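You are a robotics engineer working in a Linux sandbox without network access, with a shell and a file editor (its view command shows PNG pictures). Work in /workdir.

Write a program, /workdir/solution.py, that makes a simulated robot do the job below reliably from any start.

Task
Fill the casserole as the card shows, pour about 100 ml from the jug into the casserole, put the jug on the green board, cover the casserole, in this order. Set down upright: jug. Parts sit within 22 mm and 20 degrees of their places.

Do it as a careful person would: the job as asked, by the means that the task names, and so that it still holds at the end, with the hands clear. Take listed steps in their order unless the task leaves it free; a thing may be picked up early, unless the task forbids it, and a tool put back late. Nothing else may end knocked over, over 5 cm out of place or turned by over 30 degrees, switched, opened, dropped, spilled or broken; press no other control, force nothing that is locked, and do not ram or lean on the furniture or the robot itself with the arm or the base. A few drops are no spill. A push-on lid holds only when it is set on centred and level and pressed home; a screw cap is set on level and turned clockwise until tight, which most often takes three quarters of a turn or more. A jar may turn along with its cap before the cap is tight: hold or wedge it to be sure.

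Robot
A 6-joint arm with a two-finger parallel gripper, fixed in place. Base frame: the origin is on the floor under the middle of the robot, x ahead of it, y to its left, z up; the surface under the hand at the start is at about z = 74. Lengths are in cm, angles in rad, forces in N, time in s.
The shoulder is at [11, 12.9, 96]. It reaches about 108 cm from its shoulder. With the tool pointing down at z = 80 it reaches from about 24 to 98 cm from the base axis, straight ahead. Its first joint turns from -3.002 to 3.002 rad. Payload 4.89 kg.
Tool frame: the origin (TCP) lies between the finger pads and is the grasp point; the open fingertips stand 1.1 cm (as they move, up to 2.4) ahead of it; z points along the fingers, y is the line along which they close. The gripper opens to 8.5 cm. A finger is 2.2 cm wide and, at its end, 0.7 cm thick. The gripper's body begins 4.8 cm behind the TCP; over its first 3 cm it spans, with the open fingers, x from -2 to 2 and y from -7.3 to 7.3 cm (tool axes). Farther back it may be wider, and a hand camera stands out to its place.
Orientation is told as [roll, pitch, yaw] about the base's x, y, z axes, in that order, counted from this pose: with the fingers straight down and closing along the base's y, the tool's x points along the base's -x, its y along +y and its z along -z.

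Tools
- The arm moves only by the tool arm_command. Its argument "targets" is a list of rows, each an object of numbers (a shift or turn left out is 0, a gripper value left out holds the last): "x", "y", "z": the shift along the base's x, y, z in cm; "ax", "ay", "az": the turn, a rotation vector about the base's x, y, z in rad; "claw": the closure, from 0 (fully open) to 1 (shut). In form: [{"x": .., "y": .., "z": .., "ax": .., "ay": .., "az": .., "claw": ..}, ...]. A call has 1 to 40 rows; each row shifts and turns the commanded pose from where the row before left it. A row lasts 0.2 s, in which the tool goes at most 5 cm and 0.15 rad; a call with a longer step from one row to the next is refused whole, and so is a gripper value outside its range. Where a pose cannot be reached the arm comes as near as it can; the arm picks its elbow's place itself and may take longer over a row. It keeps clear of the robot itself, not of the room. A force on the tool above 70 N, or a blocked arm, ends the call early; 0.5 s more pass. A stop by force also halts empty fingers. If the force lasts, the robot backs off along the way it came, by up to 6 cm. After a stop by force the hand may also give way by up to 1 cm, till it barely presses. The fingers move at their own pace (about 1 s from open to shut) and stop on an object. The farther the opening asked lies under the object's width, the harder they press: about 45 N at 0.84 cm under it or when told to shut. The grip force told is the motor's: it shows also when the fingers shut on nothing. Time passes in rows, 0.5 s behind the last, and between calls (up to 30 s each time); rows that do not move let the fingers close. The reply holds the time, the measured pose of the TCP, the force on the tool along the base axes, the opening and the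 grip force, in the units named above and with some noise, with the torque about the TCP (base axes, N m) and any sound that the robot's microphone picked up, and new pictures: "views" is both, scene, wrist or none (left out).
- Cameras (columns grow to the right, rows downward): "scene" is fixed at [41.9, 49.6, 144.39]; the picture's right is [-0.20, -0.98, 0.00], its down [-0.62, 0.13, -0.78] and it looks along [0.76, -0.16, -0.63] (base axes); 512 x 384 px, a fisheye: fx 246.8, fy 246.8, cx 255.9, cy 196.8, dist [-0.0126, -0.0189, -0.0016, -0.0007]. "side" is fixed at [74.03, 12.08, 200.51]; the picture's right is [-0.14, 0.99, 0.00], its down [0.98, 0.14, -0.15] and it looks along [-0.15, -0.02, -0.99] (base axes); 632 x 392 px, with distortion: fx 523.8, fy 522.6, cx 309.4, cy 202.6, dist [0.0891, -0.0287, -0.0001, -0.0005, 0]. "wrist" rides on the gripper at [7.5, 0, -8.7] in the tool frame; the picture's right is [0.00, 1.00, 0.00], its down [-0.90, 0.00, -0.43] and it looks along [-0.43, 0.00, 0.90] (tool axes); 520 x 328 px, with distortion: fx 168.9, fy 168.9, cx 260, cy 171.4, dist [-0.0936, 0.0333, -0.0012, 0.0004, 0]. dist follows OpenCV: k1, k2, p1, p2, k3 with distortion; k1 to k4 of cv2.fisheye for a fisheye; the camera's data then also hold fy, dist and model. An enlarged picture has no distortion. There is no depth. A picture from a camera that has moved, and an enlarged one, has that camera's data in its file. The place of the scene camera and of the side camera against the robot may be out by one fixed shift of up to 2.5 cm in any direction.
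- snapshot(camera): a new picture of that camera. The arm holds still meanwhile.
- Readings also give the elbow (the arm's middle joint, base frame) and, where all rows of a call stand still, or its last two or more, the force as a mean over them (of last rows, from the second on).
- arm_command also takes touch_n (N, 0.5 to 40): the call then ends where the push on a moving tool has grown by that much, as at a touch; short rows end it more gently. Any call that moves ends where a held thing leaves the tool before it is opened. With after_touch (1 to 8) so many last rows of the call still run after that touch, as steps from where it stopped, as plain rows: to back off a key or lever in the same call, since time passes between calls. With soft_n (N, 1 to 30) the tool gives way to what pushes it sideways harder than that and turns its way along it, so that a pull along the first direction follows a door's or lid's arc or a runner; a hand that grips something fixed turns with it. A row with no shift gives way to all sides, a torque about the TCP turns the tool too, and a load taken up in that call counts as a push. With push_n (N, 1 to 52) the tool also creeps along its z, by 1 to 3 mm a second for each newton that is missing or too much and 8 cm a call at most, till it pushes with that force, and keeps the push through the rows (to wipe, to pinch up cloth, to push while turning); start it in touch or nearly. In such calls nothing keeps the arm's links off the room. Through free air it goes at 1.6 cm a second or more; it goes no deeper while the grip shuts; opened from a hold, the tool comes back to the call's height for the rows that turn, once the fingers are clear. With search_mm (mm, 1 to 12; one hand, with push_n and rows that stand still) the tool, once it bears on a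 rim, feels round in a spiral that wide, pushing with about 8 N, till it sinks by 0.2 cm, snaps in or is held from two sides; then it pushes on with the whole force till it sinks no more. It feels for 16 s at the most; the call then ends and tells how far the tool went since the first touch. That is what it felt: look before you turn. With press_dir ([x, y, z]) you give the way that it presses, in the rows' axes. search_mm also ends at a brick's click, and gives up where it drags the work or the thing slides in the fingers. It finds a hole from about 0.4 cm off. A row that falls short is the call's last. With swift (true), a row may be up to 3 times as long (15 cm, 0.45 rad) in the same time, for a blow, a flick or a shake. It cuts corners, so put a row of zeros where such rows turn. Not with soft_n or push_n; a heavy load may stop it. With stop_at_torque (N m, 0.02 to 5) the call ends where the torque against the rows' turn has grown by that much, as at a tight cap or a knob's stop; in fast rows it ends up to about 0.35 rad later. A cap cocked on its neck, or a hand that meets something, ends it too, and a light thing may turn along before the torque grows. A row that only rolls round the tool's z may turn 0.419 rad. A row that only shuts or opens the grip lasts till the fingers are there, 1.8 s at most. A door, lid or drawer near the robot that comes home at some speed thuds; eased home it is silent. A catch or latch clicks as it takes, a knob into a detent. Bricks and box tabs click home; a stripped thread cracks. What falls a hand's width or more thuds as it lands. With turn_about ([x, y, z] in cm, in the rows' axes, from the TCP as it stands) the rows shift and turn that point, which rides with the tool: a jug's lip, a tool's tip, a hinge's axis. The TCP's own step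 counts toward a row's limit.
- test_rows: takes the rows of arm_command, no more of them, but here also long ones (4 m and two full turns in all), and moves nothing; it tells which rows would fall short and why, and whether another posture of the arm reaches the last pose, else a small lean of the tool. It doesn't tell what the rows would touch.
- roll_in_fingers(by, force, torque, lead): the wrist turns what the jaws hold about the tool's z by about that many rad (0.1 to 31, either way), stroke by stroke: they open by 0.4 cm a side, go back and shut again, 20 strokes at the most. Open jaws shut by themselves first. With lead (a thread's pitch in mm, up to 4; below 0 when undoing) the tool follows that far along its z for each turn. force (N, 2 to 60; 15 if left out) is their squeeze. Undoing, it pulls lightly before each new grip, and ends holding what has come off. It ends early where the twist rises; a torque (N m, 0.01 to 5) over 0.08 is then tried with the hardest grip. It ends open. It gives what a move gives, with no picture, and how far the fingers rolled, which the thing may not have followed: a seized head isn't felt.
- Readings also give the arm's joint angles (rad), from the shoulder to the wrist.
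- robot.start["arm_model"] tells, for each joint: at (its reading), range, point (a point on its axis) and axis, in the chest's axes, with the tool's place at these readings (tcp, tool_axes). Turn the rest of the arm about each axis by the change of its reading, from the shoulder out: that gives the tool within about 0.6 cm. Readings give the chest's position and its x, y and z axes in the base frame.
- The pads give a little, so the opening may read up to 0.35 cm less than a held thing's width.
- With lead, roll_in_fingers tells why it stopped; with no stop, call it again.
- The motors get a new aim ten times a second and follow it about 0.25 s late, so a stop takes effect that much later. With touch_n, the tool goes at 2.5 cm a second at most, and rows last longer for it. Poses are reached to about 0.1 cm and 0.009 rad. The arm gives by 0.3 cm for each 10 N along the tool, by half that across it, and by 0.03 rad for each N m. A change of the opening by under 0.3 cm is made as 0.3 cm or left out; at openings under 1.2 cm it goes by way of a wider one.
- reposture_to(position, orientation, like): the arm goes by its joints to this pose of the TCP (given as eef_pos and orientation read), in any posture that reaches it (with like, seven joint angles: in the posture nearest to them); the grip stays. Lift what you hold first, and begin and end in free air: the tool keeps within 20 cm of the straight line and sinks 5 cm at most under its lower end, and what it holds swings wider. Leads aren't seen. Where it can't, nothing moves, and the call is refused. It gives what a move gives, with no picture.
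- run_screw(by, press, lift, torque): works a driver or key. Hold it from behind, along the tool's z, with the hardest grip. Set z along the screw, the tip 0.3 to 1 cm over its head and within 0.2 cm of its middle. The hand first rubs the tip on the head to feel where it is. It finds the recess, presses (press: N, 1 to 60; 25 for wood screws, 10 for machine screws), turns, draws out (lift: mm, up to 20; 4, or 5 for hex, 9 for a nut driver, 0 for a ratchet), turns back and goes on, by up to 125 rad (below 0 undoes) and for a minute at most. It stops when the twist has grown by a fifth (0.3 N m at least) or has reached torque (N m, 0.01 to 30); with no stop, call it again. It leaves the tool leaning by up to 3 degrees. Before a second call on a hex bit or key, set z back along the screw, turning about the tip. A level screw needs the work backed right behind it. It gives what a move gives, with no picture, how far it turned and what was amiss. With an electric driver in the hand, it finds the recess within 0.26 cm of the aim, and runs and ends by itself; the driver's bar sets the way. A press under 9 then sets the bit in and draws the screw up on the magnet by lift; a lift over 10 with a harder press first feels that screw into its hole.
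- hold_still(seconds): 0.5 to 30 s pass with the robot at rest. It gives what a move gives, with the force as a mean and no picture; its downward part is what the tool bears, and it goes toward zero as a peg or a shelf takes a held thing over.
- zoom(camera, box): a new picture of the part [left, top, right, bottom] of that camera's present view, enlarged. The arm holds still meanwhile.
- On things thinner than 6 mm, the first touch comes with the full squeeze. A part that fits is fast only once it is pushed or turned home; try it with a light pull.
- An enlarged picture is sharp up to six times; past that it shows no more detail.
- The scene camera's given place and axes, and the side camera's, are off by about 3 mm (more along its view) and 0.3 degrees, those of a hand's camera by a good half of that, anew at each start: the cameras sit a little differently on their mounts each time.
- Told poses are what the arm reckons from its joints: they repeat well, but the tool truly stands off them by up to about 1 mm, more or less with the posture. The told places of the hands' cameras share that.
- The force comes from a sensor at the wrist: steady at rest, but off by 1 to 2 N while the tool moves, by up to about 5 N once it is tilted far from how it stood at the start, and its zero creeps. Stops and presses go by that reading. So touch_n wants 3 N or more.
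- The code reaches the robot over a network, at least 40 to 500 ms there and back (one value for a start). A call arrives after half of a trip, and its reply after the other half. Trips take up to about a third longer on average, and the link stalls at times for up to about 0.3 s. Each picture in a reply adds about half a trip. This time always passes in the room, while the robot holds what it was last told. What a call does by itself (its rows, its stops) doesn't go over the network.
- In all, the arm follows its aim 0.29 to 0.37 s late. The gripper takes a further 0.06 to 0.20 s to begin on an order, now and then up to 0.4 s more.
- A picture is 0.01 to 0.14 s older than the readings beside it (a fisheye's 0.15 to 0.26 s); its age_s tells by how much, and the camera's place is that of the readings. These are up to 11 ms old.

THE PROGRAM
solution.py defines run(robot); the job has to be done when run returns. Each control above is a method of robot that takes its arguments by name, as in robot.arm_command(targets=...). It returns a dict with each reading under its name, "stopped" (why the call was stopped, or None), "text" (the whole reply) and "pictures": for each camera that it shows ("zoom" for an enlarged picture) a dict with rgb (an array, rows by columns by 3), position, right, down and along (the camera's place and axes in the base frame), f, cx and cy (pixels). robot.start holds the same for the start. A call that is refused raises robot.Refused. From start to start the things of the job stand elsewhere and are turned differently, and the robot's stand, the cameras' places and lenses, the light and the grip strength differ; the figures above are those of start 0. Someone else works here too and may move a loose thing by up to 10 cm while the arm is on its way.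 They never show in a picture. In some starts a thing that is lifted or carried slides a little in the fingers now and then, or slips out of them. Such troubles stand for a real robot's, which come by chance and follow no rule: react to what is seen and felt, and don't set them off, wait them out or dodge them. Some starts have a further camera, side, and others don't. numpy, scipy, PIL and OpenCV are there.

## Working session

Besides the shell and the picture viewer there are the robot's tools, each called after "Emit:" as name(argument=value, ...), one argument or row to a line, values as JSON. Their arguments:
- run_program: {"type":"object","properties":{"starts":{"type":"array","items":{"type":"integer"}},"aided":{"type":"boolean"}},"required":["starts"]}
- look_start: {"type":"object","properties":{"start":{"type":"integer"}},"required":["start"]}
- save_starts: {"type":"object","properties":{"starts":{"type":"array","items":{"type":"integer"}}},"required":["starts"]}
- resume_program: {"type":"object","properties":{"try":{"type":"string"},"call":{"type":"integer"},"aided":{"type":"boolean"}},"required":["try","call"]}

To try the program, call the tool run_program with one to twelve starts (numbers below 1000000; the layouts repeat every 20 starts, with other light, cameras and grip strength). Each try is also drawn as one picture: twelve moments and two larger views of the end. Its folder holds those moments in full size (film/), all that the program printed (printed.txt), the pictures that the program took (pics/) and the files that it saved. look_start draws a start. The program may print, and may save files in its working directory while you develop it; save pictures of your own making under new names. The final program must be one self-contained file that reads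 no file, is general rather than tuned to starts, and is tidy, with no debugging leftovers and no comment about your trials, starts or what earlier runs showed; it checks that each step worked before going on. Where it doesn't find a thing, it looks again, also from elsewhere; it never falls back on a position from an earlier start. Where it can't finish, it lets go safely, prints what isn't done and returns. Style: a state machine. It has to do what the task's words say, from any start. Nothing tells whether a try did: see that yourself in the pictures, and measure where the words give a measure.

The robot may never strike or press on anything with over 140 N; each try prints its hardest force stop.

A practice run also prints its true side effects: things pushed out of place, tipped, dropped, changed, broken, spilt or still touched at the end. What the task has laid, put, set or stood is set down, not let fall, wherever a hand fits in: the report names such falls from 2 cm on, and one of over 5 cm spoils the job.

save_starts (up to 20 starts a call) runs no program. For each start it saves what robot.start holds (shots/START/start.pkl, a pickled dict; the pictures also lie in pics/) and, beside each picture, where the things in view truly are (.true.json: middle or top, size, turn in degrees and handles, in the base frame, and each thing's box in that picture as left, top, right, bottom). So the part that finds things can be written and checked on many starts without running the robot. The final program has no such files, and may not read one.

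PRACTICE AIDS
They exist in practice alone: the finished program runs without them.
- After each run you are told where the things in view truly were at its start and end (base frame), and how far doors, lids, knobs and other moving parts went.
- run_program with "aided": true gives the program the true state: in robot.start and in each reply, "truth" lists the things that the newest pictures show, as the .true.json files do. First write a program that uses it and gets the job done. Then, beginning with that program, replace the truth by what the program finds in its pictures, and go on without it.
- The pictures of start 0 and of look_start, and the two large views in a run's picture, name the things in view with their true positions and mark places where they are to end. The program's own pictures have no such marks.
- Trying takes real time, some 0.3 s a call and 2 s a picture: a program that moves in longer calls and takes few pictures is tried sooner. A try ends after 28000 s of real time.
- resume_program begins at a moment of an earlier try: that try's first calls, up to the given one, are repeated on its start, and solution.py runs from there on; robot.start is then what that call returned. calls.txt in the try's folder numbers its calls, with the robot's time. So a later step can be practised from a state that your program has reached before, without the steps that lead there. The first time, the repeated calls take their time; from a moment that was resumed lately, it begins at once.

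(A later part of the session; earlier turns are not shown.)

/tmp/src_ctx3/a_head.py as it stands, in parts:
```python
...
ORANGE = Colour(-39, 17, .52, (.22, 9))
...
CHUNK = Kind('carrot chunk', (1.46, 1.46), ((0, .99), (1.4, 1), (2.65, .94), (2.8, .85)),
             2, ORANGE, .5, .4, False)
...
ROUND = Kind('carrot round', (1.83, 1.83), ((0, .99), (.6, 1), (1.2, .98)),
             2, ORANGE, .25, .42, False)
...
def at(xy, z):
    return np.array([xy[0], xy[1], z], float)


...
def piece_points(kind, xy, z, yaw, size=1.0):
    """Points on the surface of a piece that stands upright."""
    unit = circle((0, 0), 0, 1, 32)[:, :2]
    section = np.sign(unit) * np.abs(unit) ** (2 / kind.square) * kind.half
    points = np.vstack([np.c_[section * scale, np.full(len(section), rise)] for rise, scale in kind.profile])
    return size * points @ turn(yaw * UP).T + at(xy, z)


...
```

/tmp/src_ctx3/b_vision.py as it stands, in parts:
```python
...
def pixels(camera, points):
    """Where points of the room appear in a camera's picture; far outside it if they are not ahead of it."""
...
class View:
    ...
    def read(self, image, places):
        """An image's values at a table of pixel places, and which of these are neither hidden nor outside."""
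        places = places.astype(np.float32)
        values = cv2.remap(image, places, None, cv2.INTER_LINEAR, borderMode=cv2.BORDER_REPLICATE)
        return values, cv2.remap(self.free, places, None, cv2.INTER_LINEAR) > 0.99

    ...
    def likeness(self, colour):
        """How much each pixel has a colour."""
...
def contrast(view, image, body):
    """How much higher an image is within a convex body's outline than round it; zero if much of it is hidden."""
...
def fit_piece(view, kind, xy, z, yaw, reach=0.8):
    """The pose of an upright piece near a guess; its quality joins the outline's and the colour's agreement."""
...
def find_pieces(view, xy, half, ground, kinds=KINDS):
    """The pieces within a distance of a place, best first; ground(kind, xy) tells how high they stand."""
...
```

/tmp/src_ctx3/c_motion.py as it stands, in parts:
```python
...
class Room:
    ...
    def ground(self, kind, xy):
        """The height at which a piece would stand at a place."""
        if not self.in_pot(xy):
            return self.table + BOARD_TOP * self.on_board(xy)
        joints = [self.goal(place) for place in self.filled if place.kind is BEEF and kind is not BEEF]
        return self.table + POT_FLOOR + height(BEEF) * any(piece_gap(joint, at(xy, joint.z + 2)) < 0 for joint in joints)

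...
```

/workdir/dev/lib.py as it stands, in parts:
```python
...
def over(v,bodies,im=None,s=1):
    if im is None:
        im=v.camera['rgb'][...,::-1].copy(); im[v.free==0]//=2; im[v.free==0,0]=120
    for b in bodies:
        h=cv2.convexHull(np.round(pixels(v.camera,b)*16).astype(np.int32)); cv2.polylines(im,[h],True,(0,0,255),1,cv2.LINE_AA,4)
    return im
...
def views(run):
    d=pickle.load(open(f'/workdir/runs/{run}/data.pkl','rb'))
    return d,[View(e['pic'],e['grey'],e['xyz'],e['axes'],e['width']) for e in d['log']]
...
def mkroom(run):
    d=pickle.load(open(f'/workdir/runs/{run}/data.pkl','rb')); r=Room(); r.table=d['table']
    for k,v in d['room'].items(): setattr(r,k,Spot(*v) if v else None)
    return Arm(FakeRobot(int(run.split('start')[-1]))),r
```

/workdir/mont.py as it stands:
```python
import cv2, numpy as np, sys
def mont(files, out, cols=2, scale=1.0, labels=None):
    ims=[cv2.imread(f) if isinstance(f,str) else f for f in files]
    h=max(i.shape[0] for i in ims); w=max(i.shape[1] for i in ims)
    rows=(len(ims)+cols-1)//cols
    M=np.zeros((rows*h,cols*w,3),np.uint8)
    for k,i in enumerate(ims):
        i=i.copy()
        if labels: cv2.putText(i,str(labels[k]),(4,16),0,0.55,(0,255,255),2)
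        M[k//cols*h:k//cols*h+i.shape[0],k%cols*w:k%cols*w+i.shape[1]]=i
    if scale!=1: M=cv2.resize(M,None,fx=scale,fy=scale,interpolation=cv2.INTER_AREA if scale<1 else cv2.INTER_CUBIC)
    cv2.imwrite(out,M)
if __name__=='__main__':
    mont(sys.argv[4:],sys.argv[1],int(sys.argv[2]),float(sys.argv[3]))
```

View /workdir/v/a.png

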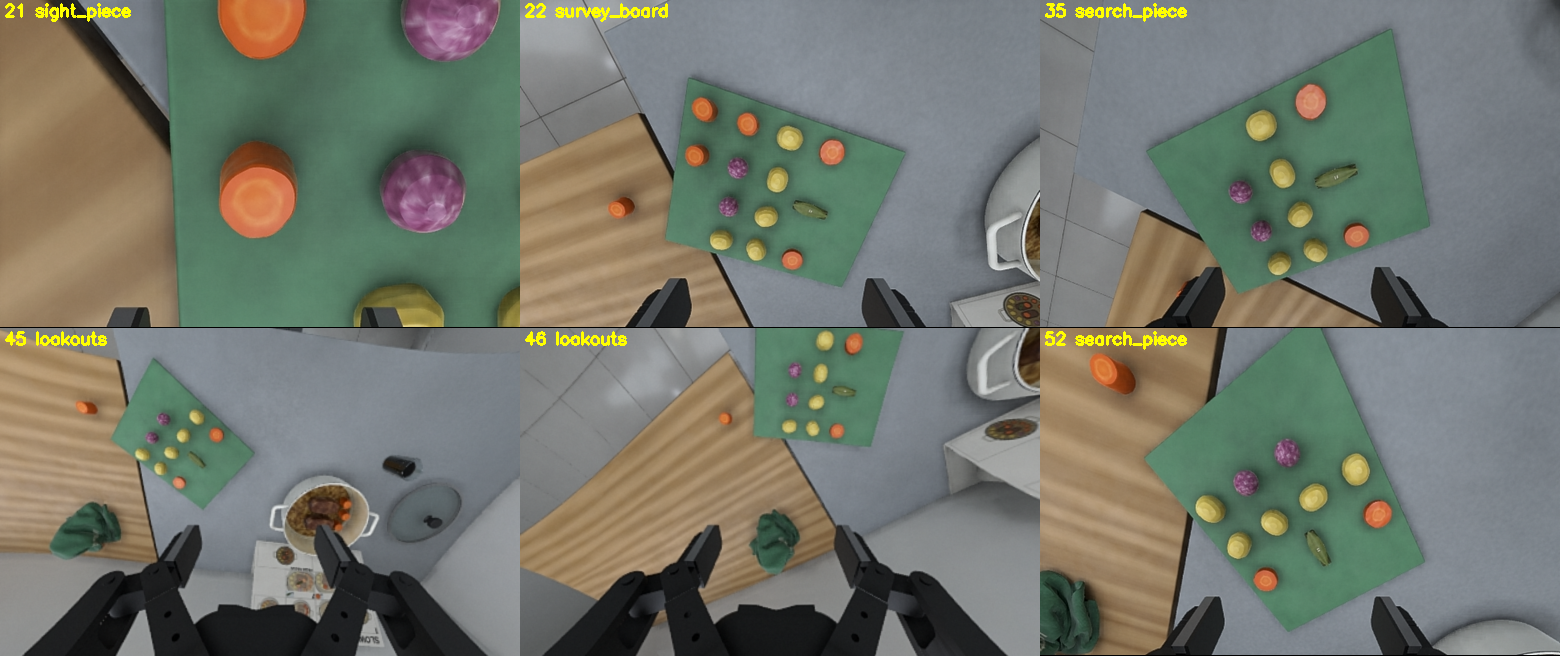

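```bash
cd /workdir && sed -n 1,330p src/b_vision.py
```

```text
# ---------------------------------------------------------------- pictures

def pixels(camera, points):
    """Where points of the room appear in a camera's picture; far outside it if they are not ahead of it."""
    offset = np.asarray(points, float) - camera['position']
    depth = offset @ camera['along']
    ahead = np.maximum(depth, 1e-3)
    x, y = offset @ camera['right'] / ahead, offset @ camera['down'] / ahead
    if camera.get('dist') is not None:
        k1, k2, p1, p2, k3 = camera['dist']
        square = x * x + y * y
        bounded = np.minimum(square, 4.5)
        gain = 1 + k1 * bounded + k2 * bounded ** 2 + k3 * bounded ** 3
        x, y = (x * gain + 2 * p1 * x * y + p2 * (square + 2 * x * x),
                y * gain + 2 * p2 * x * y + p1 * (square + 2 * y * y))
    found = np.stack([camera['cx'] + camera['f'] * x, camera['cy'] + camera.get('fy', camera['f']) * y], -1)
    return np.where(depth[..., None] > 1e-3, np.clip(found, -1e4, 1e4), -1e4)


def neutral_grey(rgb):
    """The commonest nearly neutral colour of a picture."""
    colours = cv2.GaussianBlur(rgb, (0, 0), 2)[::3, ::3].reshape(-1, 3) + 4.0
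    colours = colours[colours.min(1) > 0.5 * np.median(colours)]
    tint = np.log(colours[:, [0, 2]] / colours[:, [1]])
    centre = np.zeros(2)
    for reach in (0.3, 0.2, 0.12, 0.08):
        near = np.linalg.norm(tint - centre, axis=1) < reach
        if near.any():
            centre, grey = np.median(tint[near], 0), np.median(colours[near], 0)
        elif reach == 0.3:
            return np.median(colours, 0)
    return grey


def table_grey(view, pot, otherwise):
    """The colour of the bare table on the robot's side of the casserole."""
    plan = Plan(view, pot.xy, pot.z, 26, 0.5)
    bare = plan.seen & (plan.apart(pot.xy) > 19) & (plan.apart((0, 0)) < np.hypot(*pot.xy) + 5)
    bare &= np.hypot(plan.colour[..., 0], plan.colour[..., 1]) < 0.15
    return np.median(plan.draw(view.camera['rgb'])[bare], 0) + 4.0 if bare.sum() > 100 else otherwise


class View:
    """A picture of the hand's camera, as red/green, blue/green and brightness against the table's grey (logs)."""

    def __init__(self, picture, grey, position, axes, width):
        self.camera, self.likenesses = picture, {}
        self.eye = np.asarray(picture['position'], float)
        logs = np.log((cv2.GaussianBlur(picture['rgb'].astype(np.float32), (0, 0), 0.9) + 4) / np.float32(grey))
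        self.colour = np.dstack([logs[..., 0] - logs[..., 1], logs[..., 2] - logs[..., 1], logs.mean(2)])
        self.free = np.ones(logs.shape[:2], np.float32)
        corners = np.array(list(itertools.product((-1.05, 1.05), repeat=3)))
        finger = np.vstack([ball[:3] + ball[3] * corners for ball in finger_balls(width) if ball[2] > -6.5])
        pad = finger[finger[:, 2] > fingertip(width) - 4]
        links = np.vstack([finger[finger[:, 2] < fingertip(width) - 3], [[2, 1, -6.3], [2, 7, -6.3]]])
        for part in (pad, pad * [1, -1, 1], links, links * [1, -1, 1], circle((0, 0), -6.3, 3.3)):
            outline = pixels(picture, part @ axes.T + position)
            cv2.fillConvexPoly(self.free, cv2.convexHull(np.round(outline).astype(np.int32)), 0)

    def read(self, image, places):
        """An image's values at a table of pixel places, and which of these are neither hidden nor outside."""
        places = places.astype(np.float32)
        values = cv2.remap(image, places, None, cv2.INTER_LINEAR, borderMode=cv2.BORDER_REPLICATE)
        return values, cv2.remap(self.free, places, None, cv2.INTER_LINEAR) > 0.99

    def probe(self, image, points):
        """An image's values where a table of points of the room appears."""
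        return self.read(image, pixels(self.camera, points))

    def likeness(self, colour):
        """How much each pixel has a colour."""
        if colour not in self.likenesses:
            red, blue, shade = cv2.split(cv2.GaussianBlur(self.colour, (0, 0), 0.8))
            off, chroma = wrap(np.degrees(np.arctan2(blue, red)) - colour.hue, 360), np.hypot(red, blue)
            vivid = chroma * np.exp(shade)
            margins = [chroma / colour.chroma * 3 - 2, (vivid - colour.vivid[0]) / 0.08, (colour.vivid[1] - vivid) / 0.08]
            self.likenesses[colour] = np.float32(np.exp(-(off / colour.spread) ** 4) * np.clip(np.min(margins, 0), 0, 1))
        return self.likenesses[colour]


class Plan:
    """A view redrawn as a map of a level plane."""

    def __init__(self, view, xy, z, half, step):
        self.view, self.step = view, step
        span = np.arange(-half, half + step / 2, step)
        x, y = np.meshgrid(xy[0] + span, xy[1] + span)
        self.points = np.dstack([x, y, np.full_like(x, z)])
        self.places = pixels(view.camera, self.points)
        self.colour, self.seen = view.read(view.colour, self.places)

    def draw(self, image):
        return self.view.read(image, self.places)[0]

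    def mean(self, image, kernel, least=0.6):
        """The mean of a map under a kernel at every place; NaN where too little of the kernel is seen."""
        kernel = np.float32(kernel) / np.sum(kernel)
        seen = self.seen.astype(np.float32)
        share = cv2.filter2D(seen, -1, kernel, borderType=cv2.BORDER_CONSTANT)
        total = cv2.filter2D(np.float32(image) * seen, -1, kernel, borderType=cv2.BORDER_CONSTANT)
        return np.where(share > least, total / np.maximum(share, 1e-3), np.nan)

    def band(self, image, inner, outer, least=0.6):
        count = int(outer / self.step) + 1
        radius = np.hypot(*np.mgrid[-count:count + 1, -count:count + 1]) * self.step
        return self.mean(image, (radius >= inner) & (radius <= outer), least)

    def apart(self, xy):
        return np.hypot(self.points[..., 0] - xy[0], self.points[..., 1] - xy[1])

    def peaks(self, score, least, gap, most):
        """The best places of a score as (xy, score, cell), best first."""
        score, found = np.nan_to_num(score, nan=-9.0), []
        while len(found) < most and score.max() > least:
            cell = np.unravel_index(score.argmax(), score.shape)
            found.append((self.points[cell][:2], float(score[cell]), cell))
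            score = np.where(self.apart(self.points[cell]) < gap, -9.0, score)
        return found


def stations(view, points, *others):
    """Evenly spaced places on the part of the points' hull that lies in a view.

    Gives the outward normals there, the places, and the matching places of moved copies; None if too little is in view.
    """
    hull = cv2.convexHull(points.astype(np.float32), returnPoints=False).ravel()
    after = np.roll(hull, -1)
    within = ((points > 0) & (points < view.free.shape[::-1])).all(1)
    lengths = np.linalg.norm(points[after] - points[hull], axis=1) * (within[hull] & within[after])
    if np.mean(lengths > 0) < 0.25:
        return None
    steps = np.interp((np.arange(72) + 0.5) / 72 * lengths.sum(), np.r_[0, np.cumsum(lengths)], np.arange(len(hull) + 1))
    side, part = steps.astype(int), (steps % 1)[:, None]
    normals = (points[after] - points[hull])[side, ::-1] * [1, -1] / np.maximum(lengths[side, None], 1e-9)
    return [normals] + [each[hull[side]] * (1 - part) + each[after[side]] * part for each in (points, *others)]


def fit_outline(view, shape, start, spans, inside=None, strong=0.3):
    """Fit the outlines of the convex bodies shape(parameters) to a picture's edges.

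    inside is an image that is high within the outlines. Gives the parameters and the share of the outlines found.
    """
    best, spans = np.array(start, float), np.array(spans, float)
    grid = np.array(list(itertools.product(*[np.linspace(-1, 1, 9) if span else [0] for span in spans])))
    support = 0.0
    for shrink in (1, 0.4, 0.15, 0.05):
        bodies = [pixels(view.camera, body) for body in shape(best)]
        nudged = [[pixels(view.camera, body) for body in shape(best + nudge)] for nudge in np.diag(spans * 0.01)]
        outlines = [stations(view, *copies) for copies in zip(bodies, *nudged)]
        if not all(outlines):
            return best, 0.0
        normals, places, *moved = [np.vstack(parts) for parts in zip(*outlines)]
        rates = np.stack([((each - places) * normals).sum(1) * 100 * shrink for each in moved], 1)
        reach = int(min(np.abs(rates).sum(1).max(), 150)) + 8
        lines = places[:, None] + normals[:, None] * np.arange(-reach, reach + 1)[None, :, None]
        colour, seen = view.read(view.colour, lines)
        seen = cv2.erode(seen.astype(np.uint8), np.ones((1, 5), np.uint8)) > 0
        edge = np.linalg.norm(gaussian_filter1d(colour, 1.2, axis=1, order=1), axis=2) * 5 / strong
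        edge = np.tanh(edge)
        if inside is not None:
            falls = -gaussian_filter1d(view.read(inside, lines)[0], 1.5, axis=1, order=1) * 5
            edge = 0.6 * edge + 0.6 * np.clip(falls, -1, 1)
        used = seen[:, reach]
        if used.mean() < 0.3:
            return best, 0.0
        edge = np.where(seen, edge, np.median(edge[seen]))
        soft = gaussian_filter1d(edge, max(np.median(np.abs(rates).max(1)) / 8, 0.5), axis=1)[used]
        shifts = np.clip(grid @ rates[used].T + reach, 0, 2 * reach - 1e-3)
        low, rows = shifts.astype(int), np.arange(used.sum())
        part = shifts - low
        choice = np.argmax((soft[rows, low] * (1 - part) + soft[rows, low + 1] * part).mean(1))
        best = best + grid[choice] * spans * shrink
        on = np.clip(np.round(shifts[choice]).astype(int), 1, 2 * reach - 1)
        support = np.mean(np.max([edge[used][rows, on + k] for k in (-1, 0, 1)], axis=0) > 0.4)
    return best, float(support)


def contrast(view, image, body):
    """How much higher an image is within a convex body's outline than round it; zero if much of it is hidden."""
    found = stations(view, pixels(view.camera, body))
    if not found:
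        return 0.0
    outline = found[1]
    scales = np.array([0.35, 0.65, 0.82, 0.92, 1.1, 1.2])[:, None, None]
    values, seen = view.read(image, outline.mean(0) + (outline - outline.mean(0)) * scales)
    if seen[:4].mean() < 0.7:
        return 0.0
    return float(max(values[:4][seen[:4]].mean() - (values[4:] * seen[4:]).mean(), 0))


# ---------------------------------------------------------------- finding the things

def spot_pot(view, table):
    """Likely places of the casserole: a warm disc with neutral surroundings."""
    plan = Plan(view, view.eye, table + POT_HEIGHT, 90, 0.5)
    warm = plan.draw(view.likeness(WARM))
    score = plan.band(warm, 0, POT_INNER) - plan.band(warm, POT_OUTER + 0.5, POT_OUTER + 3, 0.5)
    return [xy for xy, _, _ in plan.peaks(score, 0.55, 15, 2)]


def fit_pot(view, xy, table, reach=1.5, rise=0.0):
    """The casserole's place from its rim and its turn (either way round) from its handles."""
    def rim(p):
        return [circle(p, p[2] + POT_HEIGHT, POT_INNER), circle(p, p[2] + POT_HEIGHT, POT_OUTER)]

    found, quality = fit_outline(view, rim, [xy[0], xy[1], table], [reach, reach, rise], strong=0.25)
    yaws = np.radians(np.arange(0, 180, 0.5))
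    bar = np.array([(16.7, y) for y in np.linspace(-2.8, 2.8, 8)]
                   + [(x, side * (4.15 - 0.12 * (x - 13.5))) for x in np.linspace(13.5, 15.8, 5) for side in (1, -1)])
    outward = np.array([(1, 0)] * 8 + [(0, 1), (0, -1)] * 5)
    shade = []
    for shift in (0, 1, -1):
        spots = (bar + shift * outward) @ [1, 1j]
        spots = np.r_[spots, -spots][None] * np.exp(1j * yaws)[:, None]
        points = np.dstack([spots.real, spots.imag, np.full(spots.shape, POT_HEIGHT - 1.3)]) + found
        shade.append(view.probe(view.colour[..., 2], points))
    seen = shade[0][1] & shade[1][1] & shade[2][1]
    stands_out = np.clip(shade[0][0] - np.maximum(shade[1][0], shade[2][0]), -0.1, 0.5) * seen
    score = gaussian_filter1d(stands_out.sum(1) / np.maximum(seen.sum(1), 18), 3, mode='wrap')
    yaw = yaws[score.argmax()] if score.max() > 0.08 else None
    return Spot(found[:2], found[2], yaw, quality)


def track_pot(view, pot):
    """The casserole near where it was, from as much of its rim as shows; None if it does not."""
    shifts = sorted(itertools.product(np.arange(-12, 13, 4), repeat=2), key=np.linalg.norm)
    best = None
    for shift in shifts[:37]:
        seen = fit_pot(view, pot.xy + shift, pot.z, 2.5)
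        inner, shown = view.probe(view.likeness(WARM), circle(seen.xy, pot.z + POT_HEIGHT, POT_INNER - 1.2)[None])
        quality = seen.quality * min(2 * (inner * shown).sum() / max(shown.sum(), 1), 1)
        if quality > (best.quality if best else 0.68):
            best = pot._replace(xy=seen.xy, quality=quality)
        if best and best.quality > 0.8:
            break
    return best


def find_card(view, pot):
    """The middle of the card's lower edge and the direction in which it is read, looked for behind the casserole."""
    def rise(inner, outer):
        (within, seen), (beyond, seen_too) = view.probe(view.colour[..., 2], inner), view.probe(view.colour[..., 2], outer)
        at_rim = inner + (view.eye - inner) * ((pot.z + POT_HEIGHT - inner[..., 2:]) / (view.eye[2] - inner[..., 2:]))
        seen &= seen_too & (np.linalg.norm(at_rim[..., :2] - pot.xy, axis=-1) > POT_OUTER + 1)
        return (np.clip(within - beyond, -0.1, 0.25) * seen).sum(1) / np.maximum(seen.sum(1), 0.3 * seen.shape[1])

    centre, best = at(pot.xy, pot.z + 0.2), (0.06, None, None)
    gaps, span = np.arange(POT_OUTER, 36, 0.25)[:, None, None], np.arange(-26, 26.1, 0.5)[None, :, None]
    for yaw in pot.yaw + np.pi / 2 + np.radians(np.arange(-30, 31)):
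        edge = centre + gaps * heading(yaw) + span * heading(yaw + np.pi / 2)
        score = rise(edge + 0.5 * heading(yaw), edge - 0.5 * heading(yaw))
        if score.max() > best[0]:
            best = (score.max(), centre + gaps[score.argmax(), 0] * heading(yaw), yaw)
    if best[1] is None:
        return None
    _, middle, yaw = best
    left, corners = heading(yaw + np.pi / 2), card_corners(middle, centre[2], yaw)
    slope = np.linspace(0.02, 0.2, 12)[None, :, None] * (corners[3] - corners[0])
    shifts = np.arange(-22, 22.1, 0.25)[:, None, None]
    score = np.min([rise(corner + slope + (shifts - 0.5 * side) * left, corner + slope + (shifts + 0.5 * side) * left)
                    for corner, side in ((corners[0], 1), (corners[1], -1))], 0)
    return Spot((middle + shifts[score.argmax(), 0] * left)[:2], pot.z, yaw, min(score.max() / 0.12, 1.0))


def find_board(view, table):
    """The green board; its quality tells how much of it is in view."""
    plan = Plan(view, view.eye, table + BOARD_TOP, 90, 0.3)
    green = (plan.draw(view.likeness(GREEN)) > 0.5) & plan.seen
    green = cv2.morphologyEx(green.astype(np.uint8), cv2.MORPH_OPEN, np.ones((2, 2), np.uint8))
    green = cv2.morphologyEx(green, cv2.MORPH_CLOSE, np.ones((5, 5), np.uint8))
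    best = None
    for contour in cv2.findContours(green, cv2.RETR_EXTERNAL, cv2.CHAIN_APPROX_SIMPLE)[0]:
        centre, size, degrees = cv2.minAreaRect(contour)
        ratio = np.sort(size)[::-1] * plan.step / BOARD_SIZE
        filled = cv2.contourArea(cv2.convexHull(contour)) * plan.step ** 2 / np.prod(BOARD_SIZE)
        quality = min(filled, 1) - np.abs(ratio - 1).sum() / 2
        if quality > (0.25 if best is None else best.quality):
            yaw = np.radians(degrees + (90 if size[0] < size[1] else 0))
            best = Spot(plan.points[0, 0, :2] + np.array(centre) * plan.step, table + BOARD_TOP, yaw, quality)
    return best


def track_board(view, board):
    """The board near where it was, from as much of its edge as shows; None if it does not."""
    unit = circle((0, 0), 0, 1, 64)
    edge = np.sign(unit) * np.abs(unit) ** 0.04 * np.r_[BOARD_SIZE, 0] / 2
    edge = np.vstack([edge + (np.roll(edge, 1, 0) - edge) * part for part in np.arange(0, 1, 0.125)])
    edge *= 1 - 1e-6 * (edge ** 2).sum(1, keepdims=True)
    for spans in ([2, 2, 0.05], [10, 10, 0.2]):
        found, quality = fit_outline(view, lambda p: [edge @ turn(p[2] * UP).T + at(p, board.z)], [*board.xy, board.yaw],
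                                     spans, view.likeness(GREEN))
        if quality > 0.7:
            return Spot(found[:2], board.z, found[2], quality)
    return None


def fit_piece(view, kind, xy, z, yaw, reach=0.8):
    """The pose of an upright piece near a guess; its quality joins the outline's and the colour's agreement."""
    like = view.likeness(kind.colour)
    swing = 0.45 if kind.oriented else 0.0
    found = [xy[0], xy[1], yaw, 1.0]
    for spans in ([reach, reach, swing, 0], [0.2, 0.2, swing / 2, 0.04]):
        found, support = fit_outline(view, lambda p: [piece_points(kind, p, z, p[2], p[3])], found, spans, like)
    quality = contrast(view, like, piece_points(kind, found, z, found[2])) * (1 + support) / 2
    return Piece(kind, found[:2], z, found[2], quality)


def find_pieces(view, xy, half, ground, kinds=KINDS):
    """The pieces within a distance of a place, best first; ground(kind, xy) tells how high they stand."""
    found = []
    for kind in kinds:
        plan = Plan(view, xy, ground(kind, xy) + height(kind) / 2, half + 7, 0.2)
        drawn = plan.draw(view.likeness(kind.colour))
        count = int((kind.half[0] + 2) / plan.step)
        cells = np.dstack(np.mgrid[-count:count + 1, -count:count + 1][::-1]) * plan.step
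        yaws = np.radians(np.arange(0, 180, 15)) if kind.half[0] > 1.5 * kind.half[1] else [0.0]
        scores = []
        for yaw in yaws:
            local = np.abs(cells @ turn(yaw * UP)[:2, :2])
            within, gap, around = [((local / (np.array(kind.half) + grow)) ** kind.square).sum(2) < 1
                                   for grow in (-0.2, 0.5, 1.3)]
            scores.append(np.nan_to_num(plan.mean(drawn, within) - plan.mean(drawn, around & ~gap, 0.4)))
        score = np.where(plan.apart(xy) < half, np.max(scores, 0), 0)
        for place, _, cell in plan.peaks(score, 0.25, 1.2 * kind.half[0] + 0.5, 9):
            turns = np.radians([0, 45, 90, 135]) if kind is POTATO else [yaws[np.argmax([s[cell] for s in scores])]]
            found += [fit_piece(view, kind, place, ground(kind, place), yaw) for yaw in turns]
    kept = []
    for piece in sorted(found, key=lambda piece: -piece.quality):
        rivals = [other for other in kept if abs(other.z - piece.z) < 1.5]
```

```bash
cd /workdir && sed -n 330,400p src/b_vision.py; cat > /tmp/a.py <<'E'
exec(open('dev/lib.py').read())
d,vs=views('032_start76')
print(d['log'][22]['truth'][3])
ims=[]
for i in (22,45,46,52):
    v=vs[i]
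    ims+= [v.camera['rgb'][...,::-1].copy(), cv2.cvtColor((v.likeness(ORANGE)*255).astype(np.uint8),cv2.COLOR_GRAY2BGR)]
    P=pixels(v.camera,np.array([[45.3,-42.1,76.8],[45.3,-48,74],[52,-46,74],[40,-46,74]])).astype(int)
    for p in P:
        if 0<=p[1]<v.colour.shape[0] and 0<=p[0]<v.colour.shape[1]:
            r,b,s=v.colour[p[1],p[0]]; print(i,p,'hue %.0f chroma %.2f shade %.2f vivid %.2f'%(np.degrees(np.arctan2(b,r)),np.hypot(r,b),s,np.hypot(r,b)*np.exp(s)))
mont(ims,'v/a.png',2,1)
E
python /tmp/a.py
```

```text
        rivals = [other for other in kept if abs(other.z - piece.z) < 1.5]
        if piece.quality > 0.4 and all(piece_gap(other, at(piece.xy, other.z)) > 0.5 for other in rivals):
            kept.append(piece)
    return kept


def trace(view, colour, centre):
    """The outline of the patch of a colour round a point, as points of the room that are as far away as that one."""
    ray = (centre - view.eye) / np.linalg.norm(centre - view.eye)
    across = np.cross(ray, view.camera['down'])
    spokes = circle((0, 0), 0, 1)[:, :2] @ [across, np.cross(ray, across)] / np.linalg.norm(across)
    radii = np.arange(0.4, 3.2, 0.03)
    points = centre + spokes[:, None] * radii[None, :, None]
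    colours, seen = view.probe(view.colour, points)
    edge = np.tanh(12 * np.linalg.norm(gaussian_filter1d(colours, 1.2, axis=1, order=1), axis=2))
    score = (0.5 * edge + 0.09 * np.cumsum(view.probe(view.likeness(colour), points)[0] - 0.4, 1)) * seen
    total, links = np.zeros(len(radii)), []
    for spoke in np.vstack([score] * 3):
        ways = total - 5 * np.subtract.outer(radii, radii) ** 2
        total, links = ways.max(1) + spoke, [ways.argmax(1)] + links
    steps = list(itertools.accumulate(links, lambda step, link: link[step], initial=total.argmax()))
    chosen = np.arange(len(spokes)), np.array(steps[2 * len(spokes) - 1:len(spokes) - 1:-1])
    return points[chosen][seen[chosen] & np.roll(seen, -3, 1)[chosen]]


def tangent_planes(views, colour, centre):
    """The middle of a patch that shows in several views, and the planes (normal, offset) that touch it; or None."""
    for _ in range(3):
        outlines = [trace(view, colour, centre) for view in views]
        if min(map(len, outlines)) < 24:
            return None
        rays = [outline.mean(0) - view.eye for view, outline in zip(views, outlines)]
        across = [np.eye(3) - np.outer(ray, ray) / (ray @ ray) for ray in rays]
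        centre = np.linalg.solve(sum(across), sum(each @ view.eye for each, view in zip(across, views)))
    normals = np.vstack([np.cross(np.gradient(outline, axis=0), outline - view.eye)
                         for view, outline in zip(views, outlines)])
    normals /= np.linalg.norm(normals, axis=1, keepdims=True)
    return centre, normals, (normals * np.vstack(outlines)).sum(1)


def domed(view, colour, centre):
    """Whether a patch darkens towards its outline, as a dome does and a cut face does not."""
    outline = trace(view, colour, centre)
    rings = outline.mean(0) + (outline - outline.mean(0)) * np.array([0.4, 0.85])[:, None, None]
    inner, outer = np.median(view.probe(view.colour[..., 2], rings)[0], 1)
    return inner - outer > 0.08


def fit_tumbled(views, piece):
    """A piece in whatever way it lies, from three views, the second from above; None if they do not show one."""
    planes = tangent_planes(views, piece.kind.colour, at(piece.xy, piece.z + 1.3))
    if not planes:
        return None
    centre, normals, offsets = planes

    def misses(p, body):
        points = (1 + p[6]) * body @ turn(p[3:6]).T + p[:3]
        return np.r_[(normals @ points.T).max(1) - offsets, 8 * p[6], [0.25 * (points[:, 2].min() - piece.z)] * 16]

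    fits = []
    for kind, start in itertools.product(alike(piece.kind), Rotation.create_group('O').as_rotvec()):
        body = piece_points(kind, (0, 0), -max(kind.profile, key=itemgetter(1))[0], 0.0)
        fit = least_squares(misses, np.r_[centre, start, 0], loss='cauchy', f_scale=0.08, max_nfev=25, args=(body,))
        fits.append((np.sqrt(2 * fit.cost / len(offsets)), kind, fit.x[:3], turn(fit.x[3:6]), body))
    if piece.kind is POTATO:
        dome = domed(views[1], POTATO.colour, centre)
        fits = [(misfit + 0.02 * (dome != (axes[2, 2] > -0.42)), kind, waist, axes, body)
                for misfit, kind, waist, axes, body in fits]
    misfit, kind, waist, axes, body = min(fits, key=itemgetter(0))
    points = body @ axes.T + waist
    quality = np.mean([contrast(view, view.likeness(kind.colour), points) for view in views])
{'name': 'carrot chunk', 'centre': [37.1, -22.4, 76.2], 'size': [3.0, 2.9, 2.8], 'yaw': 20.0, 'tilt': 0, 'foot_top_z': [74.8, 77.6]}
22 [ 95 209] hue -51 chroma 0.94 shade -0.08 vivid 0.87
22 [ 75 216] hue -56 chroma 0.38 shade 0.11 vivid 0.42
22 [107 245] hue -56 chroma 0.42 shade -0.05 vivid 0.40
22 [ 66 183] hue -58 chroma 0.41 shade 0.08 vivid 0.44
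45 [80 79] hue -51 chroma 0.86 shade 0.03 vivid 0.88
45 [67 76] hue -56 chroma 0.37 shade 0.16 vivid 0.44
45 [ 85 104] hue -56 chroma 0.41 shade 0.01 vivid 0.41
45 [66 53] hue -57 chroma 0.40 shade 0.17 vivid 0.47
46 [203  90] hue -53 chroma 0.96 shade -0.09 vivid 0.87
46 [190 102] hue -56 chroma 0.38 shade 0.10 vivid 0.42
46 [210 119] hue -58 chroma 0.45 shade -0.09 vivid 0.41
46 [183  81] hue -58 chroma 0.40 shade 0.10 vivid 0.45
52 [62 39] hue -54 chroma 1.02 shade -0.09 vivid 0.93
52 [27 26] hue -57 chroma 0.39 shade 0.12 vivid 0.44
52 [47 98] hue -55 chroma 0.42 shade -0.02 vivid 0.41
```

View /workdir/v/a.png

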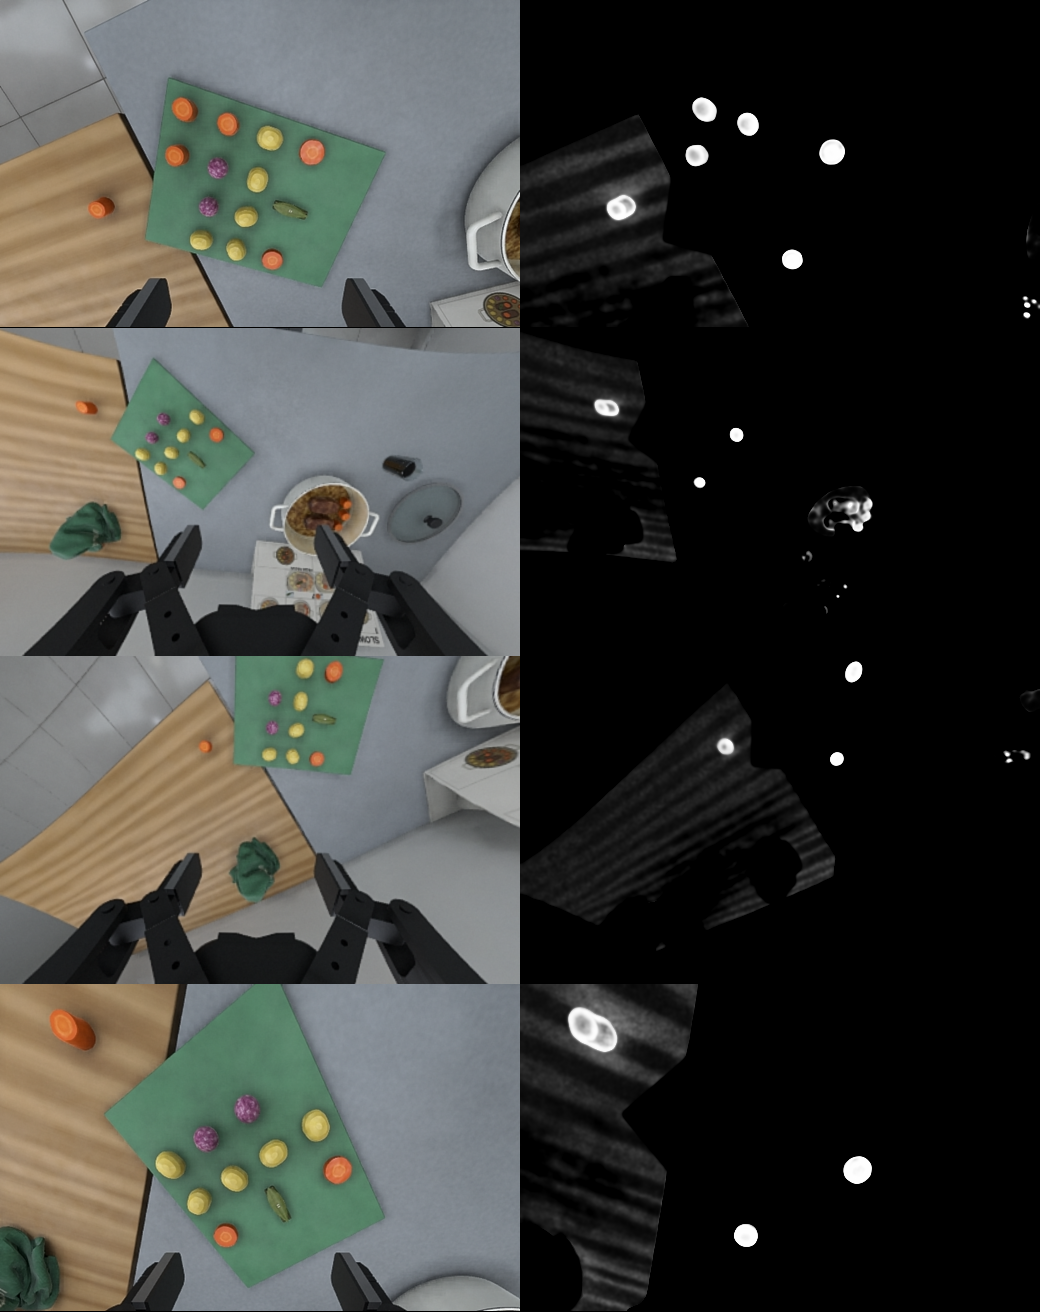

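```bash
cd /workdir && sed -n 1,110p src/d_plan.py; cat > /tmp/a.py <<'E'
exec(open('dev/lib.py').read())
d,vs=views('032_start76')
arm,room=mkroom('032_start76')
print(room.board,room.pot,room.card)
print([t for t in d['log'][46]['truth'] if 'chunk' in t['name']])
for i in (22,45,46,52):
    v=vs[i]; e=d['log'][i]
    print(i,v.eye,e['xyz'])
    print('  near',[(p.kind.name,p.xy,round(p.quality,2)) for p in find_pieces(v,np.array([45.,-42]),5,room.ground,[CHUNK,ROUND])])
    print('  wide',[(p.kind.name,p.xy,round(p.quality,2)) for p in find_pieces(v,room.board.xy,45,room.ground,[CHUNK,ROUND])])
E
python /tmp/a.py
```

```text
# ---------------------------------------------------------------- planning grasps

LEANS = (0, 0.08, 0.14, 0.2, -0.1, 0.28, -0.2, 0.36, -0.3, 0.45, 0.55, 0.65)
LOWEST_PITCH, HIGHEST_PITCH, TOPPLE = np.radians([-60, 45, 46])
HEMMED_IN = 5.0

# How a piece is taken and, unless it goes to its place in the casserole, where it is put and how far it is rolled there.
Move = namedtuple('Move', 'cost piece take gape put drag', defaults=(None, 0.0))


def cheapest(options):
    return min(filter(None, options), key=itemgetter(0), default=None)


def pinch(piece, yaw, pitch, roll):
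    """The pose with the pads round a piece and the fingertips just over its foot."""
    axes, half = tool_axes(Pose(UP, yaw, pitch, roll)), piece.kind.half[1]
    tip = fingertip(2 * half)
    lowest = min((axes @ [x, y, tip])[2] for x in (-1.1, 1.1) for y in (-half - 0.5, half + 0.5))
    tips = piece.kind.tips if abs(pitch) < 0.5 else min(piece.kind.tips, 0.25)
    return Pose(at(piece.xy - axes[:2, 2] * (tip - 0.8), piece.z + tips - lowest), yaw, pitch, roll)


def girth(piece, yaw):
    """How wide a piece is at most between fingers with a heading."""
    lengthwise = piece.tilt or abs(wrap(yaw - piece.yaw, np.pi)) > 0.5
    return 2 * piece.kind.half[0 if lengthwise else 1]


def hand_yaws(arm, xy, first, count):
    outward = arm.azimuth(xy)
    return outward + wrap(first + 2 * np.pi * np.arange(count) / count - outward)


def crowding(arm, room, pose, width, without=None):
    """A cost for coming down on a pose with little room; infinite if it is out of reach or a large thing is in the way."""
    if not arm.reaches(pose, shifted(pose, 11 * UP)):
        return np.inf
    balls = np.vstack([arm.balls(shifted(pose, rise * UP), width) for rise in (0, 2, 5)])
    gap = room.gap(balls, without)
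    if gap < -0.1 and room.gap(balls, without, pieces=False) < -0.1:
        return np.inf
    return 4 * max(0.4 - gap, 0) + 0.3 * max(1 - gap, 0)


def plan_take(arm, room, piece, pose, failed):
    """Taking a piece in a pose, with the fingers wide or narrow; None if out of reach. failed lists (xy, yaw) tried."""
    tried = sum(distance(xy, piece.xy) < 1.5 and abs(wrap(pose.yaw - yaw, np.pi)) < 0.4 for xy, yaw in failed)
    awkward = 0.15 * abs(pose.yaw - arm.azimuth(piece.xy)) + 3 * abs(pose.roll) + 2 * tried
    gapes = [(girth(piece, pose.yaw) + play, cost) for play, cost in ((1.8, 0), (0.9, 0.2))]
    move = cheapest(Move(awkward + cost + crowding(arm, room, pose, gape, piece), piece, pose, gape) for gape, cost in gapes)
    return move if move.cost < np.inf else None


def plain_takes(arm, room, piece, failed, crosswise=False):
    """The ways to take a piece with the hand as upright as the reach allows, cheapest first."""
    outward, moves = arm.azimuth(piece.xy), []
    if piece.kind.oriented or piece.tilt:
        yaws = hand_yaws(arm, piece.xy, piece.yaw, 4 if crosswise and piece.kind in (POTATO, CHUNK) else 2)
    else:
        yaws = hand_yaws(arm, piece.xy, outward, 12)
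    for yaw in yaws:
        poses = (pinch(piece, yaw, lean * np.cos(outward - yaw), lean * np.sin(outward - yaw)) for lean in LEANS)
        reached = itertools.islice(filter(None, (plan_take(arm, room, piece, pose, failed) for pose in poses)), 3)
        moves.append(cheapest(move._replace(cost=move.cost + 2 * abs(move.take.pitch)) for move in reached))
    return sorted(filter(None, moves), key=itemgetter(0))


def stray_takes(arm, room, piece, failed):
    """The ways to take a piece out of the casserole, with the hand leaning away from the wall, cheapest first."""
    radial, moves = bearing(piece.xy - room.pot.xy), []
    for yaw, lean in itertools.product(hand_yaws(arm, piece.xy, radial, 12), (0, 0.15, 0.3)):
        pitch, roll = lean * np.cos(radial - yaw), lean * np.sin(radial - yaw)
        pose = shifted(pinch(piece, yaw, pitch, roll), -2 * pitch * heading(yaw))
        moves.append(plan_take(arm, room, piece, pose, failed))
    return sorted(filter(None, moves), key=itemgetter(0))


def swing_takes(arm, room, piece, failed):
    """The ways to take a tipped piece so that pitching the hand sets it upright or nearly so, as (move, swing)."""
    tilts, options = [piece.tilt], []
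    if piece.kind.colour is ORANGE:
        tilts.append(piece.tilt - np.pi)
    elif piece.tilt == np.pi:
        tilts.append(-np.pi)
    for tilt, (yaw, sense) in itertools.product(tilts, zip(hand_yaws(arm, piece.xy, piece.yaw, 2), (1, -1))):
        size, way = min(abs(tilt), HIGHEST_PITCH - LOWEST_PITCH), sense * np.sign(tilt)
        for low in {LOWEST_PITCH, HIGHEST_PITCH - size, np.clip(-0.6 * size, LOWEST_PITCH, HIGHEST_PITCH - size)}:
            move = plan_take(arm, room, piece, pinch(piece, yaw, low + size * (way < 0), 0.0), failed)
            if move and (abs(tilt) - size < 0.35 or piece.kind.colour is not ORANGE):
                drag = -3.5 * way * (abs(tilt) - size > 0.6)
                options.append((move._replace(cost=move.cost + 0.3 * abs(low + 0.55 * size), drag=drag), way * size))
    return sorted(options, key=lambda option: option[0].cost)


def plan_place(arm, room, goal, take):
    """The cheapest pose for setting what was taken in a pose on its place in the casserole, as (cost, pose), or None."""
    first, count = (goal.yaw, 2) if goal.kind.oriented else (bearing(goal.xy - room.pot.xy), 12)
    options = []
    for yaw in hand_yaws(arm, goal.xy, first, count):
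        put = pinch(goal, yaw, take.pitch, 0.0 if goal.kind is BEEF else take.roll)
        twist = abs(yaw - take.yaw) + abs(yaw - arm.azimuth(goal.xy))
        options.append((crowding(arm, room, put, 2 * goal.kind.half[1] + RELEASE) + 0.03 * twist, put))
    return cheapest(option for option in options if option[0] < np.inf)


def plan_direct(arm, room, piece, goal, failed):
    """The best way to take an upright piece straight to its place, or None."""
Spot(xy=array([ 53.15, -16.91]), z=np.float64(74.8659162870245), yaw=np.float64(0.921800813636481), quality=np.float64(0.945547108968099)) Spot(xy=array([69.37, 27.54]), z=np.float64(74.0659162870245), yaw=np.float64(-1.553343034274953), quality=0.9930555555555556) Spot(xy=array([85.26, 28.8 ]), z=np.float64(73.875), yaw=np.float64(-0.03490658503988635), quality=1.0)
[{'name': 'carrot chunk', 'centre': [64.8, 35.2, 75.9], 'size': [3.0, 2.9, 2.8], 'yaw': -4.0, 'tilt': 0, 'foot_top_z': [74.5, 77.3]}, {'name': 'carrot chunk', 'centre': [73.7, 35.1, 75.9], 'size': [3.0, 2.9, 2.8], 'yaw': 63.0, 'tilt': 0, 'foot_top_z': [74.5, 77.3]}, {'name': 'carrot chunk', 'centre': [45.3, -42.1, 75.4], 'size': [3.0, 2.9, 2.8], 'yaw': 115.0, 'tilt': 0, 'foot_top_z': [74.0, 76.8]}, {'name': 'carrot chunk', 'centre': [77.0, 32.0, 75.9], 'size': [3.0, 2.9, 2.8], 'yaw': 50.0, 'tilt': 0, 'foot_top_z': [74.5, 77.3]}, {'name': 'carrot chunk', 'centre': [69.2, 36.2, 75.9], 'size': [3.0, 2.9, 2.8], 'yaw': 125.0, 'tilt': 0, 'foot_top_z': [74.5, 77.3]}]
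22 [ 43.75 -13.41 116.27] [ 50.34 -16.02 106.9 ]
  near [('carrot round', array([ 45.4, -42.8]), 0.41)]
  wide [('carrot round', array([48.83, -6.83]), 0.97), ('carrot round', array([ 63.99, -18.43]), 0.94), ('carrot chunk', array([ 40.95, -17.31]), 0.91), ('carrot chunk', array([ 37.15, -22.31]), 0.89), ('carrot chunk', array([ 42.2 , -26.16]), 0.87)]
45 [ 43.69   4.42 124.27] [ 51.19   5.16 115.29]
  near []
  wide [('carrot round', array([48.75, -7.11]), 0.88), ('carrot round', array([ 63.9 , -18.46]), 0.77)]
46 [ 53.85 -30.21 124.28] [ 60.05 -34.41 115.27]
  near []
  wide [('carrot round', array([48.75, -6.71]), 0.92), ('carrot round', array([ 63.95, -18.51]), 0.89)]
52 [ 47.38 -18.94 106.29] [ 54.13 -16.56  96.99]
  near []
  wide [('carrot round', array([48.83, -6.91]), 0.99), ('carrot round', array([ 64.15, -18.51]), 0.97)]
```

```bash
cd /workdir && cat > /tmp/a.py <<'E'
exec(open('dev/lib.py').read())
d,vs=views('032_start76')
arm,room=mkroom('032_start76')
ims=[]
for i in (22,45,46,52):
    v=vs[i]
    xy=np.array([45.3,-42.1])
    print(i,'ground',room.ground(CHUNK,xy))
    like=v.likeness(ORANGE)
    print('  true contrast',contrast(v,like,piece_points(CHUNK,xy,74.0,0)))
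    p=fit_piece(v,CHUNK,xy,74.06,0); print('  fit',p.xy,p.quality, 'contrast',contrast(v,like,piece_points(CHUNK,p.xy,74.06,0)))
    im=over(v,[piece_points(CHUNK,xy,74.0,0)])
    c=pixels(v.camera,at(xy,75.4)).astype(int)
    ims.append(cv2.resize(cv2.getRectSubPix(im,(80,80),(float(c[0]),float(c[1]))),None,fx=5,fy=5,interpolation=cv2.INTER_NEAREST))
mont(ims,'v/a.png',4,1)
E
python /tmp/a.py; sed -n 120,236p src/c_motion.py
```

```text
22 ground 74.0659162870245
  true contrast 0.22979038953781128
  fit [ 45.31 -41.89] 0.2197335958480835 contrast 0.2197335958480835
45 ground 74.0659162870245
  true contrast 0.1413799524307251
  fit [ 45.23 -41.91] 0.13741427659988403 contrast 0.13741427659988403
46 ground 74.0659162870245
  true contrast 0.08851122856140137
  fit [ 45.24 -42.05] 0.09033513069152832 contrast 0.09033513069152832
52 ground 74.0659162870245
  true contrast 0.27314847707748413
  fit [ 45.46 -41.98] 0.2608186602592468 contrast 0.2608186602592468
        middle = np.clip((low + high) / 2, half, size - half)
        box = [float(edge) for edge in np.r_[middle - half, middle + half]]
        return self.view(self.robot.zoom(camera='wrist', box=box)['pictures']['zoom'])

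    def overhead(self, xy, z, back=0.0, pitch=0.0, yaw=None):
        """The pose with the camera at height z, a little back from a place and no farther out than the arm reaches."""
        outward = self.azimuth(xy)
        pose = Pose(at(xy, z), outward if yaw is None else yaw, pitch)
        pose = shifted(pose, -back * heading(pose.yaw) - tool_axes(pose) @ self.mount[:, 0])
        for _ in range(40):
            if self.reaches(pose) or distance(pose.xyz, self.base) < 50:
                break
            pose = shifted(pose, -heading(outward))
        return pose


def path(poses, step, gently=False):
    """Straight lines through poses, cut into rows; gently starts and ends each line slowly."""
    rows = []
    for first, last in zip(poses, poses[1:]):
        angle = np.linalg.norm([abs(last.yaw - first.yaw) + abs(last.roll - first.roll) / 2, last.pitch - first.pitch,
                                last.roll - first.roll])
        count = max(np.linalg.norm(last.xyz - first.xyz) / step, angle / min(0.135, 0.06 * step), 1e-3)
        count = int(np.ceil(1.6 * count + 2 * min(count, 1) if gently else count))
        parts = np.arange(1, count + 1) / count
        rows += [between(first, last, part) for part in ((1 - np.cos(np.pi * parts)) / 2 if gently else parts)]
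    return rows


# ---------------------------------------------------------------- the room

class Room:
    """Where the things were last seen, and how much room they leave."""

    def __init__(self):
        self.table = TABLE_GUESS
        self.pot = self.card = self.board = self.jug = self.lid = None
        self.loose, self.filled = [], []

    def goal(self, place):
        """A place of the recipe as the piece that is to stand there."""
        xy = self.pot.xy + (turn(self.pot.yaw * UP) @ [place.x, place.y, 0])[:2]
        return Piece(place.kind, xy, self.table + POT_FLOOR + place.rise, self.pot.yaw + place.yaw, 1.0)

    def without(self, piece):
        """The room as it would be with a loose piece gone."""
        room = copy.copy(self)
        room.loose = [other for other in self.loose if other is not piece]
        return room

    def in_pot(self, xy):
        return distance(xy, self.pot.xy) < POT_INNER

    def astray(self, piece):
        """Whether a loose piece is in the casserole, where it cannot be told how it lies."""
        return piece.kind in TUMBLERS and self.in_pot(piece.xy)

    def vacate_near(self, xy):
        """Count the nearest piece on the casserole's floor as loose again. Tells whether there was one nearby."""
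        near = [place for place in self.filled
                if place.kind in TUMBLERS and not place.rise and distance(self.goal(place).xy, xy) < 5.5]
        for place in sorted(near, key=lambda place: distance(self.goal(place).xy, xy))[:1]:
            self.filled.remove(place)
            self.loose.append(self.goal(place))
        return bool(near)

    def on_board(self, xy, margin=0.0):
        board = self.board
        return bool(board) and block_gap(at(xy, 0), board.xy, -99, 99, np.array(BOARD_SIZE) / 2, board.yaw, 0) < -margin

    def on_card(self, xy):
        ahead, aside, _ = at(xy - self.card.xy, 0) @ turn(self.card.yaw * UP)
        return ahead > 0 and abs(aside) < CARD_WIDTH / 2

    def free_spots(self, piece):
        """The roomiest places on the board for a piece, as (room, xy)."""
        board, spots = self.board, []
        reach = np.array(BOARD_SIZE) / 2 - piece.kind.half[0] - 1.5
        for x, y in itertools.product(np.linspace(-reach[0], reach[0], 7), np.linspace(-reach[1], reach[1], 6)):
            xy = board.xy + (turn(board.yaw * UP) @ [x, y, 0])[:2]
            gaps = [piece_gap(other, at(xy, board.z + 0.5)) for other in self.loose if other is not piece]
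            spots.append((min(gaps, default=99) - piece.kind.half[0], xy))
        return sorted(spots, key=lambda spot: 0.02 * np.hypot(*spot[1]) - min(spot[0], 6))[:14]

    def ground(self, kind, xy):
        """The height at which a piece would stand at a place."""
        if not self.in_pot(xy):
            return self.table + BOARD_TOP * self.on_board(xy)
        joints = [self.goal(place) for place in self.filled if place.kind is BEEF and kind is not BEEF]
        return self.table + POT_FLOOR + height(BEEF) * any(piece_gap(joint, at(xy, joint.z + 2)) < 0 for joint in joints)

    def gap(self, balls, without=None, pieces=True):
        """The least distance between balls and the things, leaving out the one that is being handled."""
        points, table, pot = balls[:, :3], self.table, self.pot
        gaps = [points[:, 2] - table + 1.0]
        if pot:
            radius, rise = np.linalg.norm(points[:, :2] - pot.xy, axis=1), points[:, 2] - table
            wall = POT_INNER - np.clip(1 - rise / POT_HEIGHT, 0, 1)
            handles = block_gap(points, pot.xy, table + 6.4, table + 8, (POT_HANDLE, 4.4), pot.yaw or 0.0, 1)
            if self.in_pot(np.median(points, 0)):
                gaps.append(corner_gap(wall - radius, rise - POT_HEIGHT))
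            else:
                gaps += [corner_gap(np.minimum(radius - POT_OUTER, SURVEYED - radius), rise - POT_HEIGHT), handles]
        if self.card:
            ahead, aside, rise = ((points - at(self.card.xy, table)) @ turn(self.card.yaw * UP)).T
            face = rise * np.sin(CARD_LEAN) - ahead * np.cos(CARD_LEAN)
            gaps += [corner_gap(np.abs(aside) - CARD_WIDTH / 2, np.maximum(face, rise - CARD_HEIGHT)) - 0.7,
                     WALL_BEHIND_CARD - ahead]
        if self.jug and without is not self.jug:
            gaps.append(block_gap(points, self.jug.xy, table, self.jug.z + JUG_HEIGHT, (JUG_HANDLE, JUG_HANDLE)))
        if self.lid and without is not self.lid:
            gaps += [block_gap(points, self.lid.xy, self.lid.z, self.lid.z + top, (radius, radius))
                     for radius, top in ((LID_OUTER, 1.5), (9, 3.0), (KNOB_RADIUS, KNOB_TOP))]
        if pieces:
            placed = [self.goal(place) for place in self.filled]
            gaps += [piece_gap(piece, points) for piece in self.loose + placed if piece is not without]
        return float((np.min(gaps, 0) - balls[:, 3]).min())
```

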